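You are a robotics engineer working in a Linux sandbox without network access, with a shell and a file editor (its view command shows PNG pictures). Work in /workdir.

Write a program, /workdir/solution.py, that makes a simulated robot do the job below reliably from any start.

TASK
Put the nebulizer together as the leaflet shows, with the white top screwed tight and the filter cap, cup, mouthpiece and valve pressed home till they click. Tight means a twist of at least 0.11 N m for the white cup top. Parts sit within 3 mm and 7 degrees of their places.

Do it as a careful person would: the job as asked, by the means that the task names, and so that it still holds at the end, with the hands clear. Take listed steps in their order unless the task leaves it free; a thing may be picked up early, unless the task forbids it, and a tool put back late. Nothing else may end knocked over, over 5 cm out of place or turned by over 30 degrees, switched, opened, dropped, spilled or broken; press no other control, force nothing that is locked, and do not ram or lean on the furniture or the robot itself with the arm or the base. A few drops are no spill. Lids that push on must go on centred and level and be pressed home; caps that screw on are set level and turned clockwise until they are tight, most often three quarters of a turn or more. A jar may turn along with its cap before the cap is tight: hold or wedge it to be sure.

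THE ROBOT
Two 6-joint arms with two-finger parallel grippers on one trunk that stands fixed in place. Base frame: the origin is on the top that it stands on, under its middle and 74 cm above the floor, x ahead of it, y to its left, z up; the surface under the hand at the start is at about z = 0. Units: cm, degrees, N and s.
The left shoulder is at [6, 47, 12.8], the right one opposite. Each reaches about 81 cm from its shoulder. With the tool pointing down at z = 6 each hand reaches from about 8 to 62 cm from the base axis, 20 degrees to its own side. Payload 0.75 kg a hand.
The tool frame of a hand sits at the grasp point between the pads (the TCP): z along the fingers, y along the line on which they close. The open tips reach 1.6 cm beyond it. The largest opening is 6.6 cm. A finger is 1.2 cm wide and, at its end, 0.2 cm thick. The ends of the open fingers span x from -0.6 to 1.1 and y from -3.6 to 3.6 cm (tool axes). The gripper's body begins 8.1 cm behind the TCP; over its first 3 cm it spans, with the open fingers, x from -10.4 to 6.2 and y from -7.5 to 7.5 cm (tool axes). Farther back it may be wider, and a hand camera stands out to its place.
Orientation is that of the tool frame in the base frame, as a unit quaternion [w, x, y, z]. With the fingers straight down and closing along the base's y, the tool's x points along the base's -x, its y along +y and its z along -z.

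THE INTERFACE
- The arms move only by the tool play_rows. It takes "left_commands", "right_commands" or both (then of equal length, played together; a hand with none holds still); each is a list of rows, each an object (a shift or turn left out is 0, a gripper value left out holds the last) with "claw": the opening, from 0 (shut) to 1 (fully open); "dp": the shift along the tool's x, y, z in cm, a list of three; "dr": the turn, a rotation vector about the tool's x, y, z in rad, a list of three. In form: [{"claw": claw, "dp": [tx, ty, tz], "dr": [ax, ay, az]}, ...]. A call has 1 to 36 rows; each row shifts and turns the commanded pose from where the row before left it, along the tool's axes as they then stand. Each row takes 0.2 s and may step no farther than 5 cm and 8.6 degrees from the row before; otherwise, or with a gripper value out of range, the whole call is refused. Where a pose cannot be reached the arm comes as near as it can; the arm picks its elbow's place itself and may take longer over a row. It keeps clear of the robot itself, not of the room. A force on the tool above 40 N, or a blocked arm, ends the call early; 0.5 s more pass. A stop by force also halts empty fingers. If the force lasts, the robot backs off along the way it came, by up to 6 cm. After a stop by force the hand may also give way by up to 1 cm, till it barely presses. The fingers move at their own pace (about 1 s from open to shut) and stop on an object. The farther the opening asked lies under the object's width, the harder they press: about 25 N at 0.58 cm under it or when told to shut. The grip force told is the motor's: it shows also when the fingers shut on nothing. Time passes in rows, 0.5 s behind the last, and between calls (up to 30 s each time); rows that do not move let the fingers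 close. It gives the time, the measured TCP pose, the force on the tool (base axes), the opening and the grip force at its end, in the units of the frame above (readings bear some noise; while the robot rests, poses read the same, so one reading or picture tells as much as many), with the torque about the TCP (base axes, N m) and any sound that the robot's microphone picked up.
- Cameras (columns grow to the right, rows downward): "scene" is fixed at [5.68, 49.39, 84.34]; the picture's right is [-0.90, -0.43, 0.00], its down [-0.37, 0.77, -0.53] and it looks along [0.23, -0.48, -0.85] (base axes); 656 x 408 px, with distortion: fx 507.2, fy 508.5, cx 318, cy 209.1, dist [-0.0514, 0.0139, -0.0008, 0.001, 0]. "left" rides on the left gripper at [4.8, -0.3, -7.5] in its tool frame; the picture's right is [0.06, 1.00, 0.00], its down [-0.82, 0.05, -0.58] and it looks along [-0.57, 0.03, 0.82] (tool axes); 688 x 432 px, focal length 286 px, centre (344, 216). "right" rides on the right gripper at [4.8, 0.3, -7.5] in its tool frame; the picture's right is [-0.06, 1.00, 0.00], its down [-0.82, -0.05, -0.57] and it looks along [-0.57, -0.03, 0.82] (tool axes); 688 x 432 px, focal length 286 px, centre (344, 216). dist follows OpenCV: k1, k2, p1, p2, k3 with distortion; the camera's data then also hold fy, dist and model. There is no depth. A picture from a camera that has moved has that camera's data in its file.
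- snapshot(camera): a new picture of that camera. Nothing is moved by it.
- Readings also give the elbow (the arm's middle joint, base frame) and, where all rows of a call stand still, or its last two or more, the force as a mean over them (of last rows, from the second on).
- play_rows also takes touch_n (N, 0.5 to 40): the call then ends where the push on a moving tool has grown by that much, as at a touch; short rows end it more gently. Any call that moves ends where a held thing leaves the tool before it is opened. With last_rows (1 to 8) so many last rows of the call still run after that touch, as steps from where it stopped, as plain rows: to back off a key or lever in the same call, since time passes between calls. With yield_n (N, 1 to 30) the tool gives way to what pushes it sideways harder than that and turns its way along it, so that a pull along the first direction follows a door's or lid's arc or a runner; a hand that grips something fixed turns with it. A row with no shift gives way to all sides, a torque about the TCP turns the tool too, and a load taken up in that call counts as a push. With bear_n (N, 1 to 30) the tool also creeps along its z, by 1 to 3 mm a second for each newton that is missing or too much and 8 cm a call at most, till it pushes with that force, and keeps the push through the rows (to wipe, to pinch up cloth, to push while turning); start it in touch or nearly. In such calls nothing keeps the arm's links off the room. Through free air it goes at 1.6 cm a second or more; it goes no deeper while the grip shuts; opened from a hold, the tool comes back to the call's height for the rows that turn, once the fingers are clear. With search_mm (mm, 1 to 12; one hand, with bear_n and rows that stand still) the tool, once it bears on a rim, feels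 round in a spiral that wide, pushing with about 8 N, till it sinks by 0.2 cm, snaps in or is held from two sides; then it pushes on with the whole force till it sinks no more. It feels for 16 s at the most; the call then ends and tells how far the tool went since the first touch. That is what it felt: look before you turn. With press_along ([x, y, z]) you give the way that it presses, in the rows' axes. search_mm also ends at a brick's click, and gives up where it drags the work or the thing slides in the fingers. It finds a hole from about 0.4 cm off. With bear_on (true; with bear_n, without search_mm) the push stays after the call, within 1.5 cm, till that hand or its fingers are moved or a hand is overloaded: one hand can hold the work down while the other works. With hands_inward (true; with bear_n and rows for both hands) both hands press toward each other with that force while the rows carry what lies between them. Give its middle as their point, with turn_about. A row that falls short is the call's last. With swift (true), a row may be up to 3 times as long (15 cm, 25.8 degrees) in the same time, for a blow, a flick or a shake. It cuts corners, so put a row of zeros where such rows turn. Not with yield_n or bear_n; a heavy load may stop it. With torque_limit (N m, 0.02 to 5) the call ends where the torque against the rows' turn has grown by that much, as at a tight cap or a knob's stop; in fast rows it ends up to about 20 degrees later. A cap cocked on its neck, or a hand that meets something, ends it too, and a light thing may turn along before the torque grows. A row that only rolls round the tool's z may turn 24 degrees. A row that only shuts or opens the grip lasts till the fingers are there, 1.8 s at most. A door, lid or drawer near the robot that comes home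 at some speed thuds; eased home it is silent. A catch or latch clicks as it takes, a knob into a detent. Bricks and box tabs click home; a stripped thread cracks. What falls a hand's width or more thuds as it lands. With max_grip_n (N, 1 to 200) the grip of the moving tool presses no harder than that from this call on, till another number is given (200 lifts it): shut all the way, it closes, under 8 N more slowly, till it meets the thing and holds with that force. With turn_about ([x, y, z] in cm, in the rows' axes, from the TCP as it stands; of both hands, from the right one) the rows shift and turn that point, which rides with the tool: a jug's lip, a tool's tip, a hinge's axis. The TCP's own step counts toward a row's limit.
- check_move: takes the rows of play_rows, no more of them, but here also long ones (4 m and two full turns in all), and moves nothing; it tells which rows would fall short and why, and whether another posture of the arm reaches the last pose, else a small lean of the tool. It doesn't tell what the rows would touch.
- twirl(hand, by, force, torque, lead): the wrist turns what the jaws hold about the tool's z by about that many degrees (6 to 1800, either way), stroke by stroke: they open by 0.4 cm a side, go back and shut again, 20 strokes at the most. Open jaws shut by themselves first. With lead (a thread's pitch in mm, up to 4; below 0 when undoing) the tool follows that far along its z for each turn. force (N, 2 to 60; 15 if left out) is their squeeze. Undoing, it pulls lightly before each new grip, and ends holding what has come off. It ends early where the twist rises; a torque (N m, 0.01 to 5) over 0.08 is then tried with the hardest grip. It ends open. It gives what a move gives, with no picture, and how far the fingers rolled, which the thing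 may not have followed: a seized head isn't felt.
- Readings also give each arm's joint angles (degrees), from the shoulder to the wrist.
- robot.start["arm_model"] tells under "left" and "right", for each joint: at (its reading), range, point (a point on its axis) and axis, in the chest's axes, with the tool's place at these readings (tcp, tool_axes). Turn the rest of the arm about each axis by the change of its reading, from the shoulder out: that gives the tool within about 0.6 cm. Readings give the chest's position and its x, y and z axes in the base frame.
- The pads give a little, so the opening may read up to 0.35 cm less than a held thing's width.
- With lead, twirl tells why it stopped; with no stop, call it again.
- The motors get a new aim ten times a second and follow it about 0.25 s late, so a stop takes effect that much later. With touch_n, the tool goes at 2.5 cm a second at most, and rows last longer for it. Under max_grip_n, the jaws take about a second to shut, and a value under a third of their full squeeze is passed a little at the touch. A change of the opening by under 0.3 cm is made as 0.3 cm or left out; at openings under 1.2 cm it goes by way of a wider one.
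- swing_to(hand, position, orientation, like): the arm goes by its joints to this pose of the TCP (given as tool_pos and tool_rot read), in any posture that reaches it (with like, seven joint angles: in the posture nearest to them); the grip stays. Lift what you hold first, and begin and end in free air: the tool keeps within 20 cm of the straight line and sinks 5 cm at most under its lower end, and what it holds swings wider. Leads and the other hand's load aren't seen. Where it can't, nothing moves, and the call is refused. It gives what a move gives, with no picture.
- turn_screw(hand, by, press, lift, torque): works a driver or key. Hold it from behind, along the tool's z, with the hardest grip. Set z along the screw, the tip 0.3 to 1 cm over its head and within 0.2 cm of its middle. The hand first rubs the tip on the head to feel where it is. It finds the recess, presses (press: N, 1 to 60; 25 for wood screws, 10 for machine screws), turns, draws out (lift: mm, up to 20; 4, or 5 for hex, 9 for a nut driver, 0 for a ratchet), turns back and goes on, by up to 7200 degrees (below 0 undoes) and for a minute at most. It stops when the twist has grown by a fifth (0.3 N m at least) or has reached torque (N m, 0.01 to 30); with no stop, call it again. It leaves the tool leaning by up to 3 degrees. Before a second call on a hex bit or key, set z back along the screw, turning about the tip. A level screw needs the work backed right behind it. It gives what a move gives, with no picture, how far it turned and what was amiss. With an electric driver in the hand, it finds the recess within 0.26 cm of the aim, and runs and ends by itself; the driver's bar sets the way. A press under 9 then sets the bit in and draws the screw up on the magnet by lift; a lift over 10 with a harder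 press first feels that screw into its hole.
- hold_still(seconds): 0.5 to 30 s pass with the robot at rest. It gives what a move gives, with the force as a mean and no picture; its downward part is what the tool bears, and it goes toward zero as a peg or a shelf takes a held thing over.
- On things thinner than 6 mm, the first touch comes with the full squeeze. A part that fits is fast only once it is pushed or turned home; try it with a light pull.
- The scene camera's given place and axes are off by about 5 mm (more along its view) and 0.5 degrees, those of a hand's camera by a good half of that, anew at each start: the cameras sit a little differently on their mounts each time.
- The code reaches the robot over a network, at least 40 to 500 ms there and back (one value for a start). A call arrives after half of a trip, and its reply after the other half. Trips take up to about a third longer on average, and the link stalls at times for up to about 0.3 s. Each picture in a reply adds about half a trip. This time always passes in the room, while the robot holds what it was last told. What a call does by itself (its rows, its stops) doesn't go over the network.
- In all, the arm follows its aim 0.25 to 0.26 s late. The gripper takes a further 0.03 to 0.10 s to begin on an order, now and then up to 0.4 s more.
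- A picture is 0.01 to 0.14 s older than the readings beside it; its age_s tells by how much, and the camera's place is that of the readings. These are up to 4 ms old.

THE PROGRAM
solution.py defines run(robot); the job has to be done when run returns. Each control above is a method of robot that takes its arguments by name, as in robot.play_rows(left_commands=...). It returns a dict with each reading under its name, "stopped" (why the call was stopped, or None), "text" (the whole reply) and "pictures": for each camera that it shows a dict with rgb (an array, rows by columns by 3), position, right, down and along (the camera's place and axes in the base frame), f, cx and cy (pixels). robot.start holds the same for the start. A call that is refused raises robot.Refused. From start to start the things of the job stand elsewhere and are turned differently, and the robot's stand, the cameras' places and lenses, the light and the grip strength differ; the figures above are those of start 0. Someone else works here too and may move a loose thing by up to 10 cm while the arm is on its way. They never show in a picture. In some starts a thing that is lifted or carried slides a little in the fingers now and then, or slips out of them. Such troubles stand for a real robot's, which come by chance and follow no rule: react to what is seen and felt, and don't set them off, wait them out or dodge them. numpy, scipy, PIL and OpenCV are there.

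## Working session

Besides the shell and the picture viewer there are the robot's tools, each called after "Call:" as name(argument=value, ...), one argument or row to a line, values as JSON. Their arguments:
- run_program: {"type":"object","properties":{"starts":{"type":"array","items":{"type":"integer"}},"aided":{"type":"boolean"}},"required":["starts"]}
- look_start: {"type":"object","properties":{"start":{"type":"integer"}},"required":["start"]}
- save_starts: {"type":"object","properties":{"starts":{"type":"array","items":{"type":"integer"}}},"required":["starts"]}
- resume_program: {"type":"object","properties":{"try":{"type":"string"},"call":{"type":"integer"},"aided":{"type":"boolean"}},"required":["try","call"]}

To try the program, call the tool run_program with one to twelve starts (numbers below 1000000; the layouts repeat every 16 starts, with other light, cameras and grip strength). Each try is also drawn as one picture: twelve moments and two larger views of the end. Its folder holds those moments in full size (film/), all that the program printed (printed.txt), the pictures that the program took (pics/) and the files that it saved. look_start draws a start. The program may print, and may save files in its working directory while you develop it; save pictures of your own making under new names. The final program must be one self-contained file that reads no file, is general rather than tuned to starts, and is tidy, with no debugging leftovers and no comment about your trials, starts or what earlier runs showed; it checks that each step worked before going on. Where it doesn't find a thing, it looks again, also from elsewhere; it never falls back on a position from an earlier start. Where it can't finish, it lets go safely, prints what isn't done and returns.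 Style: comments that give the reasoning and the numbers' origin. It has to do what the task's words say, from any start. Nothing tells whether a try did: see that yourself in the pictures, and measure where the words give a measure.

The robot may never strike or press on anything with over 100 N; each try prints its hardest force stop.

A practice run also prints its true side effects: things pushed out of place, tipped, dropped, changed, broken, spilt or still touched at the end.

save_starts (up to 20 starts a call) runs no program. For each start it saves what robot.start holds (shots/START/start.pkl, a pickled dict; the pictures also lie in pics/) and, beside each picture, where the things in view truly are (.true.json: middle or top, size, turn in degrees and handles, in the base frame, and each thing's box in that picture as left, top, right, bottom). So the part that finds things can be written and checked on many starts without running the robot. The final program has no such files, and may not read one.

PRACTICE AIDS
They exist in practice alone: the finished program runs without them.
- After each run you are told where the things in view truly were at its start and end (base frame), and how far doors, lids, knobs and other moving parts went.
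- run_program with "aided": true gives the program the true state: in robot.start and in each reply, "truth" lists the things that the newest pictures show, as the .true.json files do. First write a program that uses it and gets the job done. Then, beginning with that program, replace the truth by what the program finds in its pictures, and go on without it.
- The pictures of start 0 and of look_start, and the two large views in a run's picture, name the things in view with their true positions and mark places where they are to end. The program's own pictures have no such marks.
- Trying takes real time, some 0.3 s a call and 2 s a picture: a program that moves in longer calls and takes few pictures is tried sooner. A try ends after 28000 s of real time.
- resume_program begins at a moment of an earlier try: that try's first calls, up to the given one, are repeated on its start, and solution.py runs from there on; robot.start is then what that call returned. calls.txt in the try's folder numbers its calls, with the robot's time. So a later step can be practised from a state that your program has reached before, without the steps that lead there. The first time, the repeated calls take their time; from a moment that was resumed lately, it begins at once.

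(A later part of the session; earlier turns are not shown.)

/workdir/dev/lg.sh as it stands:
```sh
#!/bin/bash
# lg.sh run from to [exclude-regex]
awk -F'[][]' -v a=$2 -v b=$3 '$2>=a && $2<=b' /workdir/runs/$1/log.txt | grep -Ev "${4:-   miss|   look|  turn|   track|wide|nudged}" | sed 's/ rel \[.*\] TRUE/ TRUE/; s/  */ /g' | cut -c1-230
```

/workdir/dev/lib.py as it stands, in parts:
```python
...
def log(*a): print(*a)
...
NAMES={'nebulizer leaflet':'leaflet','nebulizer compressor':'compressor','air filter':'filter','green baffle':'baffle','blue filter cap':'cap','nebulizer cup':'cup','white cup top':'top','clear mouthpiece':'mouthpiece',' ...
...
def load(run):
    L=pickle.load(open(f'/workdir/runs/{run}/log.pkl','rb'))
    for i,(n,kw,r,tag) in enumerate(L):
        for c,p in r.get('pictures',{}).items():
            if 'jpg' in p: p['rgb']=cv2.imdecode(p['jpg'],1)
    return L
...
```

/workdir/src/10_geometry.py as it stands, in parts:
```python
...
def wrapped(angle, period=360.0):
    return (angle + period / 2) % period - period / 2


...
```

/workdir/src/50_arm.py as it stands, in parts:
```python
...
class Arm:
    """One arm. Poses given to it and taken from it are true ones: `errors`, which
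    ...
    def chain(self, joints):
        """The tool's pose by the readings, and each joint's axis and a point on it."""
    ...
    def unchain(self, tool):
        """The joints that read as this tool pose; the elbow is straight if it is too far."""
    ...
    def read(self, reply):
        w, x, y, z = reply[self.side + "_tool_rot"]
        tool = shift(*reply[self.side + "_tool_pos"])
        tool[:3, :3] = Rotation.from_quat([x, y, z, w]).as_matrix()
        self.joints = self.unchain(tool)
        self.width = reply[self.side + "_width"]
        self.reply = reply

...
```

Call:
run_program(
  starts=[19,20,22,24,38,39,40,42],
  aided=true,
)

```text
start 19: the program ran to its end; ended at 529 s after 303 calls; force stops 0; side effects: none; picture: runs/023_start19/film.png
truly, at the start (base frame, cm): nebulizer compressor middle [34.4, 2.5, 4.6], turned -73.0 degrees; air filter middle [31.0, 30.8, 1.4], turned -107.0 degrees; green baffle middle [28.8, -14.0, 2.9], turned -90.0 degrees; blue filter cap middle [28.9, 24.1, 1.6], turned -107.0 degrees; nebulizer cup middle [36.6, 25.4, 3.3], turned -107.0 degrees; white cup top middle [36.3, -14.3, 2.1], turned -90.0 degrees; clear mouthpiece middle [35.4, -22.0, 2.7], turned -90.0 degrees; orange valve middle [28.2, -21.5, 1.3], turned -90.0 degrees; gray peg tray middle [32.9, -18.0, 1.0], turned -90.0 degrees; small gray tray middle [33.3, 26.4, 0.6], turned -107.0 degrees; nebulizer leaflet middle [58.4, 9.2, 13.3], turned -94.0 degrees
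truly, at the end (base frame, cm): 
cup cap
cap TROUBLE the cap slipped out of the fingers
cap TROUBLE the cap does not go in
cap TROUBLE the cap does not go in
cap TROUBLE the cap does not go in
cap TROUBLE the cap does not go in
cap TROUBLE the cap does not go in
cap TROUBLE the cap does not go in
cap TROUBLE the cap does not go in
cap TROUBLE the cap does not go in
cap TROUBLE the cap does not go in
Stopped, because the cap does not go in. Not fitted: cap, cup, baffle, top, mouthpiece, valve.

start 20: the program ran to its end; ended at 1295 s after 680 calls; force stops 0; side effects: none; picture: runs/023_start20/film.png
truly, at the start (base frame, cm): nebulizer compressor middle [22.8, 1.3, 4.6], turned 152.0 degrees; air filter middle [25.9, 31.0, 1.4], turned -124.0 degrees; green baffle middle [23.4, -19.2, 2.9], turned -77.0 degrees; blue filter cap middle [22.0, 25.3, 1.6], turned -124.0 degrees; nebulizer cup middle [29.7, 24.2, 3.3], turned -124.0 degrees; white cup top middle [30.8, -17.8, 2.1], turned -77.0 degrees; clear mouthpiece middle [31.6, -25.5, 2.7], turned -77.0 degrees; orange valve middle [24.4, -26.7, 1.3], turned -77.0 degrees; gray peg tray middle [28.2, -22.2, 1.0], turned -77.0 degrees; nebulizer leaflet middle [53.9, -0.5, 13.3], turned -94.0 degrees; small gray tray middle [26.8, 26.2, 0.6], turned -124.0 degrees
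truly, at the end (base frame, cm): nebulizer compressor middle [22.6, 0.9, 4.6], turned 153.0 degrees; blue filter cap middle [26.6, -1.1, 9.0], turned -39.0 degrees; white cup top middle [19.4, 2.5, 14.2], turned 1.0 degrees; clear mouthpiece middle [20.2, 3.7, 16.2], turned 151.0 degrees; orange valve middle [19.5, 2.4, 18.7], turned -35.0 degrees; blue pajama top middle [28.7, 56.9, 3.0], its own corners (two of the hem, then the upper outer ends) [[31.2, 57.9, 1.2], [28.9, 58.7, 0.1], [22.5, 65.5, 0.1], [31.7, 47.0, 1.6]], the middle of its top edge [23.7, 54.9, 0.2], 22% lying open; small gray tray middle [40.2, 32.5, 0.6], turned 144.0 degrees; gray peg tray middle [28.2, -22.2, 1.0], turned -77.0 degrees
cap top
cap TROUBLE the cap slipped out of the fingers
cap TROUBLE the cap is not as it was seen
top TROUBLE the top slipped out of the fingers
The nebulizer is put together.
before (([20.2, 3.7, 16.2], 1), ([19.5, 2.5, 18.7], 2))
after (([20.2, 3.7, 16.2], 1), ([19.5, 2.4, 18.7], 0))

start 22: the program ran to its end; ended at 1179 s after 653 calls; force stops 0; side effects: none; picture: runs/023_start22/film.png
truly, at the start (base frame, cm): nebulizer compressor middle [30.8, -5.4, 4.6], turned 162.0 degrees; air filter middle [26.8, 20.9, 1.4], turned -92.0 degrees; green baffle middle [24.2, -22.2, 2.9], turned -93.0 degrees; blue filter cap middle [26.5, 13.9, 1.6], turned -92.0 degrees; nebulizer cup middle [33.7, 17.1, 3.3], turned -92.0 degrees; white cup top middle [31.7, -22.9, 2.1], turned -93.0 degrees; clear mouthpiece middle [30.4, -30.5, 2.7], turned -93.0 degrees; orange valve middle [23.1, -29.7, 1.3], turned -93.0 degrees; small gray tray middle [30.2, 17.2, 0.6], turned -92.0 degrees; gray peg tray middle [28.0, -26.4, 1.0], turned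 -93.0 degrees; nebulizer leaflet middle [54.9, -10.8, 13.3], turned -89.0 degrees
truly, at the end (base frame, cm): nebulizer compressor middle [29.9, -5.5, 4.6], turned 164.0 degrees; blue filter cap middle [34.2, -6.7, 9.0], turned -129.0 degrees; nebulizer cup middle [26.5, -4.5, 10.7], turned -18.0 degrees; white cup top middle [26.5, -4.5, 14.2], turned -73.0 degrees; clear mouthpiece middle [26.9, -3.2, 16.2], turned 164.0 degrees; orange valve middle [26.5, -4.6, 18.6], turned -99.0 degrees; blue pajama top middle [28.7, 46.9, 3.0], its own corners (two of the hem, then the upper outer ends) [[31.2, 47.9, 1.2], [28.9, 48.7, 0.1], [22.5, 55.5, 0.1], [31.7, 37.0, 1.6]], the middle of its top edge [23.7, 44.9, 0.2], 22% lying open; gray peg tray middle [27.9, -26.5, 1.0], turned -93.0 degrees; small gray tray middle [30.2, 17.3, 0.6], turned -92.0 degrees
valve cup
cup TROUBLE the cup slipped out of the fingers
cup TROUBLE the cup does not go in
valve TROUBLE something has been moved
valve TROUBLE the valve slipped out of the fingers
The nebulizer is put together.
before (([26.9, -3.2, 16.2], 1), ([26.5, -4.6, 18.7], 1))
after (([26.9, -3.2, 16.2], 0), ([26.5, -4.6, 18.6], 0))

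start 24: the program ran to its end; ended at 1108 s after 689 calls; force stops 1, the hardest at 41 N; side effects: none; picture: runs/023_start24/film.png
truly, at the start (base frame, cm): nebulizer compressor middle [39.6, 2.4, 4.6], turned -173.0 degrees; air filter middle [28.4, 29.3, 1.4], turned -73.0 degrees; green baffle middle [27.9, -13.7, 2.9], turned -80.0 degrees; blue filter cap middle [30.5, 22.6, 1.6], turned -73.0 degrees; nebulizer cup middle [36.1, 27.9, 3.3], turned -73.0 degrees; white cup top middle [35.3, -12.6, 2.1], turned -80.0 degrees; clear mouthpiece middle [35.8, -20.4, 2.7], turned -80.0 degrees; orange valve middle [28.5, -21.2, 1.3], turned -80.0 degrees; gray peg tray middle [32.5, -16.9, 1.0], turned -80.0 degrees; small gray tray middle [32.8, 26.9, 0.6], turned -73.0 degrees; nebulizer leaflet middle [62.2, 4.3, 13.3], turned -88.0 degrees
truly, at the end (base frame, cm): nebulizer compressor middle [38.5, 2.6, 4.6], turned -173.0 degrees; green baffle middle [35.1, 2.1, 12.3], turned -46.0 degrees; blue filter cap middle [43.0, 3.1, 9.0], turned 53.0 degrees; nebulizer cup middle [35.0, 2.1, 10.7], turned -85.0 degrees; white cup top middle [35.0, 2.1, 14.2], turned -43.0 degrees; clear mouthpiece middle [34.9, 3.5, 16.1], turned -176.0 degrees; orange valve middle [35.0, 2.1, 18.6], turned -24.0 degrees; blue pajama top middle [33.7, 56.9, 3.0], its own corners (two of the hem, then the upper outer ends) [[36.2, 57.9, 1.2], [33.9, 58.7, 0.1], [27.5, 65.5, 0.1], [36.7, 47.0, 1.6]], the middle of its top edge [28.7, 54.9, 0.2], 22% lying open; small gray tray middle [33.1, 26.7, 0.6], turned -73.0 degrees; gray peg tray middle [32.4, -17.0, 1.0], turned -80.0 degrees
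filter cap
filter TROUBLE something has been moved
filter TROUBLE the filter slipped out of the fingers
filter TROUBLE the left hand met something
cap TROUBLE the cap slipped out of the fingers
The nebulizer is put together.
before (([34.9, 3.5, 16.1], 0), ([35.0, 2.1, 18.6], 1))
after (([34.9, 3.5, 16.1], 0), ([35.0, 2.1, 18.6], 0))

start 38: the program ran to its end; ended at 766 s after 399 calls; force stops 0; side effects: none; picture: runs/023_start38/film.png
truly, at the start (base frame, cm): nebulizer compressor middle [30.8, -5.4, 4.6], turned 162.0 degrees; air filter middle [26.8, 20.9, 1.4], turned -92.0 degrees; green baffle middle [24.2, -22.2, 2.9], turned -93.0 degrees; blue filter cap middle [26.5, 13.9, 1.6], turned -92.0 degrees; nebulizer cup middle [33.7, 17.1, 3.3], turned -92.0 degrees; white cup top middle [31.7, -22.9, 2.1], turned -93.0 degrees; clear mouthpiece middle [30.4, -30.5, 2.7], turned -93.0 degrees; orange valve middle [23.1, -29.7, 1.3], turned -93.0 degrees; small gray tray middle [30.2, 17.2, 0.6], turned -92.0 degrees; gray peg tray middle [28.0, -26.4, 1.0], turned -93.0 degrees; nebulizer leaflet middle [54.9, -10.8, 13.3], turned -89.0 degrees
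truly, at the end (base frame, cm): nebulizer compressor middle [30.6, -5.0, 4.6], turned 163.0 degrees; green baffle middle [24.2, -22.2, 2.9], turned -93.0 degrees; blue filter cap middle [34.9, -6.3, 9.0], turned -131.0 degrees; nebulizer cup middle [30.8, 17.9, 3.3], turned 12.0 degrees; white cup top middle [31.7, -22.9, 2.1], turned -93.0 degrees; clear mouthpiece middle [30.4, -30.5, 2.7], turned -93.0 degrees; orange valve middle [23.1, -29.7, 1.3], turned -93.0 degrees; blue pajama top middle [28.7, 46.9, 3.0], its own corners (two of the hem, then the upper outer ends) [[31.2, 47.9, 1.2], [28.9, 48.7, 0.1], [22.5, 55.5, 0.1], [31.7, 37.0, 1.6]], the middle of its top edge [23.7, 44.9, 0.2], 22% lying open; gray peg tray middle [28.0, -26.4, 1.0], turned -93.0 degrees; small gray tray middle [30.1, 17.3, 0.6], turned -93.0 degrees
filter cup
filter TROUBLE the filter slipped out of the fingers
cup TROUBLE the cup slipped out of the fingers
cup TROUBLE the cup does not go in
cup TROUBLE the cup does not go in
cup TROUBLE the cup does not go in
cup TROUBLE the cup does not go in
cup TROUBLE the cup does not go in
cup TROUBLE the cup does not go in
cup TROUBLE the cup does not go in
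Stopped, because the cup does not go in. Not fitted: cup, baffle, top, mouthpiece, valve.

start 39: the program ran to its end; ended at 1045 s after 533 calls; force stops 0; side effects: none; picture: runs/023_start39/film.png
truly, at the start (base frame, cm): nebulizer compressor middle [22.3, 2.0, 4.6], turned 179.0 degrees; air filter middle [28.3, 30.4, 1.4], turned -109.0 degrees; green baffle middle [22.4, -17.3, 2.9], turned -67.0 degrees; blue filter cap middle [26.1, 23.7, 1.6], turned -109.0 degrees; nebulizer cup middle [33.8, 24.8, 3.3], turned -109.0 degrees; white cup top middle [29.5, -14.7, 2.1], turned -67.0 degrees; clear mouthpiece middle [31.6, -22.1, 2.7], turned -67.0 degrees; orange valve middle [24.7, -24.5, 1.3], turned -67.0 degrees; gray peg tray middle [27.7, -19.4, 1.0], turned -67.0 degrees; small gray tray middle [30.5, 25.9, 0.6], turned -109.0 degrees; nebulizer leaflet middle [56.7, -8.6, 13.3], turned -92.0 degrees
truly, at the end (base frame, cm): nebulizer compressor middle [21.9, 2.1, 4.6], turned 177.0 degrees; blue filter cap middle [26.4, 1.9, 9.0], turned -49.0 degrees; white cup top middle [18.4, 2.3, 14.2], turned -58.0 degrees; clear mouthpiece middle [18.4, 3.7, 16.2], turned -180.0 degrees; orange valve middle [18.4, 2.2, 18.7], turned -1.0 degrees; blue pajama top middle [28.7, 56.9, 3.0], its own corners (two of the hem, then the upper outer ends) [[31.2, 57.9, 1.2], [28.9, 58.7, 0.1], [22.5, 65.5, 0.1], [31.7, 47.0, 1.6]], the middle of its top edge [23.7, 54.9, 0.2], 22% lying open; small gray tray middle [30.5, 25.9, 0.6], turned -109.0 degrees; gray peg tray middle [27.6, -19.4, 1.0], turned -67.0 degrees
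baffle filter
filter TROUBLE the filter slipped out of the fingers
cap TROUBLE something has been moved
baffle TROUBLE the baffle slipped out of the fingers
The nebulizer is put together.
before (([18.4, 3.6, 16.2], 2), ([18.4, 2.2, 18.7], 1))
after (([18.4, 3.7, 16.2], 1), ([18.4, 2.2, 18.7], 1))

start 40: the program ran to its end; ended at 3012 s after 800 calls; force stops 0; side effects: none; picture: runs/023_start40/film.png
truly, at the start (base frame, cm): nebulizer compressor middle [39.6, 2.4, 4.6], turned -173.0 degrees; air filter middle [28.4, 29.3, 1.4], turned -73.0 degrees; green baffle middle [27.9, -13.7, 2.9], turned -80.0 degrees; blue filter cap middle [30.4, 22.6, 1.6], turned -73.0 degrees; nebulizer cup middle [36.1, 28.0, 3.3], turned -73.0 degrees; white cup top middle [35.3, -12.6, 2.1], turned -80.0 degrees; clear mouthpiece middle [35.8, -20.3, 2.7], turned -80.0 degrees; orange valve middle [28.5, -21.2, 1.3], turned -80.0 degrees; gray peg tray middle [32.5, -16.9, 1.0], turned -80.0 degrees; small gray tray middle [32.8, 26.9, 0.6], turned -73.0 degrees; nebulizer leaflet middle [62.2, 4.3, 13.3], turned -87.0 degrees
truly, at the end (base frame, cm): nebulizer compressor middle [38.8, 1.8, 4.6], turned 168.0 degrees; green baffle middle [35.3, 2.5, 12.3], turned 180.0 degrees; blue filter cap middle [43.2, 0.9, 9.0], turned -145.0 degrees; white cup top middle [35.3, 2.5, 14.2], turned -84.0 degrees; clear mouthpiece middle [29.9, -11.8, 3.2], turned 60.0 degrees; orange valve middle [31.8, -17.7, 1.3], turned -78.0 degrees; blue pajama top middle [33.7, 56.9, 3.0], its own corners (two of the hem, then the upper outer ends) [[36.2, 57.9, 1.2], [33.9, 58.7, 0.1], [27.5, 65.5, 0.1], [36.7, 47.0, 1.6]], the middle of its top edge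 [28.6, 54.9, 0.2], 22% lying open; small gray tray middle [32.8, 26.9, 0.6], turned -73.0 degrees; gray peg tray middle [32.5, -16.9, 1.0], turned -80.0 degrees
baffle mouthpiece
filter TROUBLE the filter does not go in
filter TROUBLE the filter does not go in
baffle TROUBLE the baffle slipped out of the fingers
baffle TROUBLE something has been moved
baffle TROUBLE the baffle slipped out of the fingers
mouthpiece TROUBLE the mouthpiece slipped out of the fingers
mouthpiece TROUBLE something has been moved
mouthpiece TROUBLE the mouthpiece was not found
Stopped, because the mouthpiece was not found. Not fitted: mouthpiece, valve.

start 42: the program ran to its end; ended at 973 s after 578 calls; force stops 0; side effects: none; picture: runs/023_start42/film.png
truly, at the start (base frame, cm): nebulizer compressor middle [32.4, 4.8, 4.6], turned -8.0 degrees; air filter middle [27.2, 28.7, 1.4], turned -87.0 degrees; green baffle middle [27.5, -15.3, 2.9], turned -110.0 degrees; blue filter cap middle [27.5, 21.8, 1.6], turned -87.0 degrees; nebulizer cup middle [34.3, 25.6, 3.3], turned -87.0 degrees; white cup top middle [34.5, -18.0, 2.1], turned -110.0 degrees; clear mouthpiece middle [31.0, -25.0, 2.7], turned -110.0 degrees; orange valve middle [24.3, -22.1, 1.3], turned -110.0 degrees; gray peg tray middle [29.9, -20.4, 1.0], turned -110.0 degrees; small gray tray middle [30.8, 25.4, 0.6], turned -87.0 degrees; nebulizer leaflet middle [55.3, -5.3, 13.3], turned -93.0 degrees
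truly, at the end (base frame, cm): nebulizer compressor middle [32.9, 4.6, 4.6], turned -9.0 degrees; green baffle middle [36.3, 4.1, 12.3], turned -66.0 degrees; blue filter cap middle [28.4, 5.3, 9.0], turned -136.0 degrees; nebulizer cup middle [36.3, 4.0, 10.7], turned -101.0 degrees; white cup top middle [36.3, 4.0, 14.2], turned -99.0 degrees; clear mouthpiece middle [36.2, 2.6, 16.2], turned -7.0 degrees; orange valve middle [36.3, 4.0, 18.6], turned -59.0 degrees; blue pajama top middle [28.7, 56.9, 3.0], its own corners (two of the hem, then the upper outer ends) [[31.2, 57.9, 1.2], [28.9, 58.7, 0.1], [22.5, 65.5, 0.1], [31.7, 47.0, 1.6]], the middle of its top edge [23.7, 54.9, 0.2], 22% lying open; small gray tray middle [30.8, 25.4, 0.6], turned -87.0 degrees; gray peg tray middle [30.0, -20.5, 1.0], turned -110.0 degrees
filter top
filter TROUBLE the filter slipped out of the fingers
top TROUBLE the top slipped out of the fingers
mouthpiece TROUBLE the mouthpiece does not go in
The nebulizer is put together.
before (([36.2, 2.6, 16.1], 0), ([36.3, 4.0, 18.6], 1))
after (([36.2, 2.6, 16.2], 0), ([36.3, 4.0, 18.6], 1))
```

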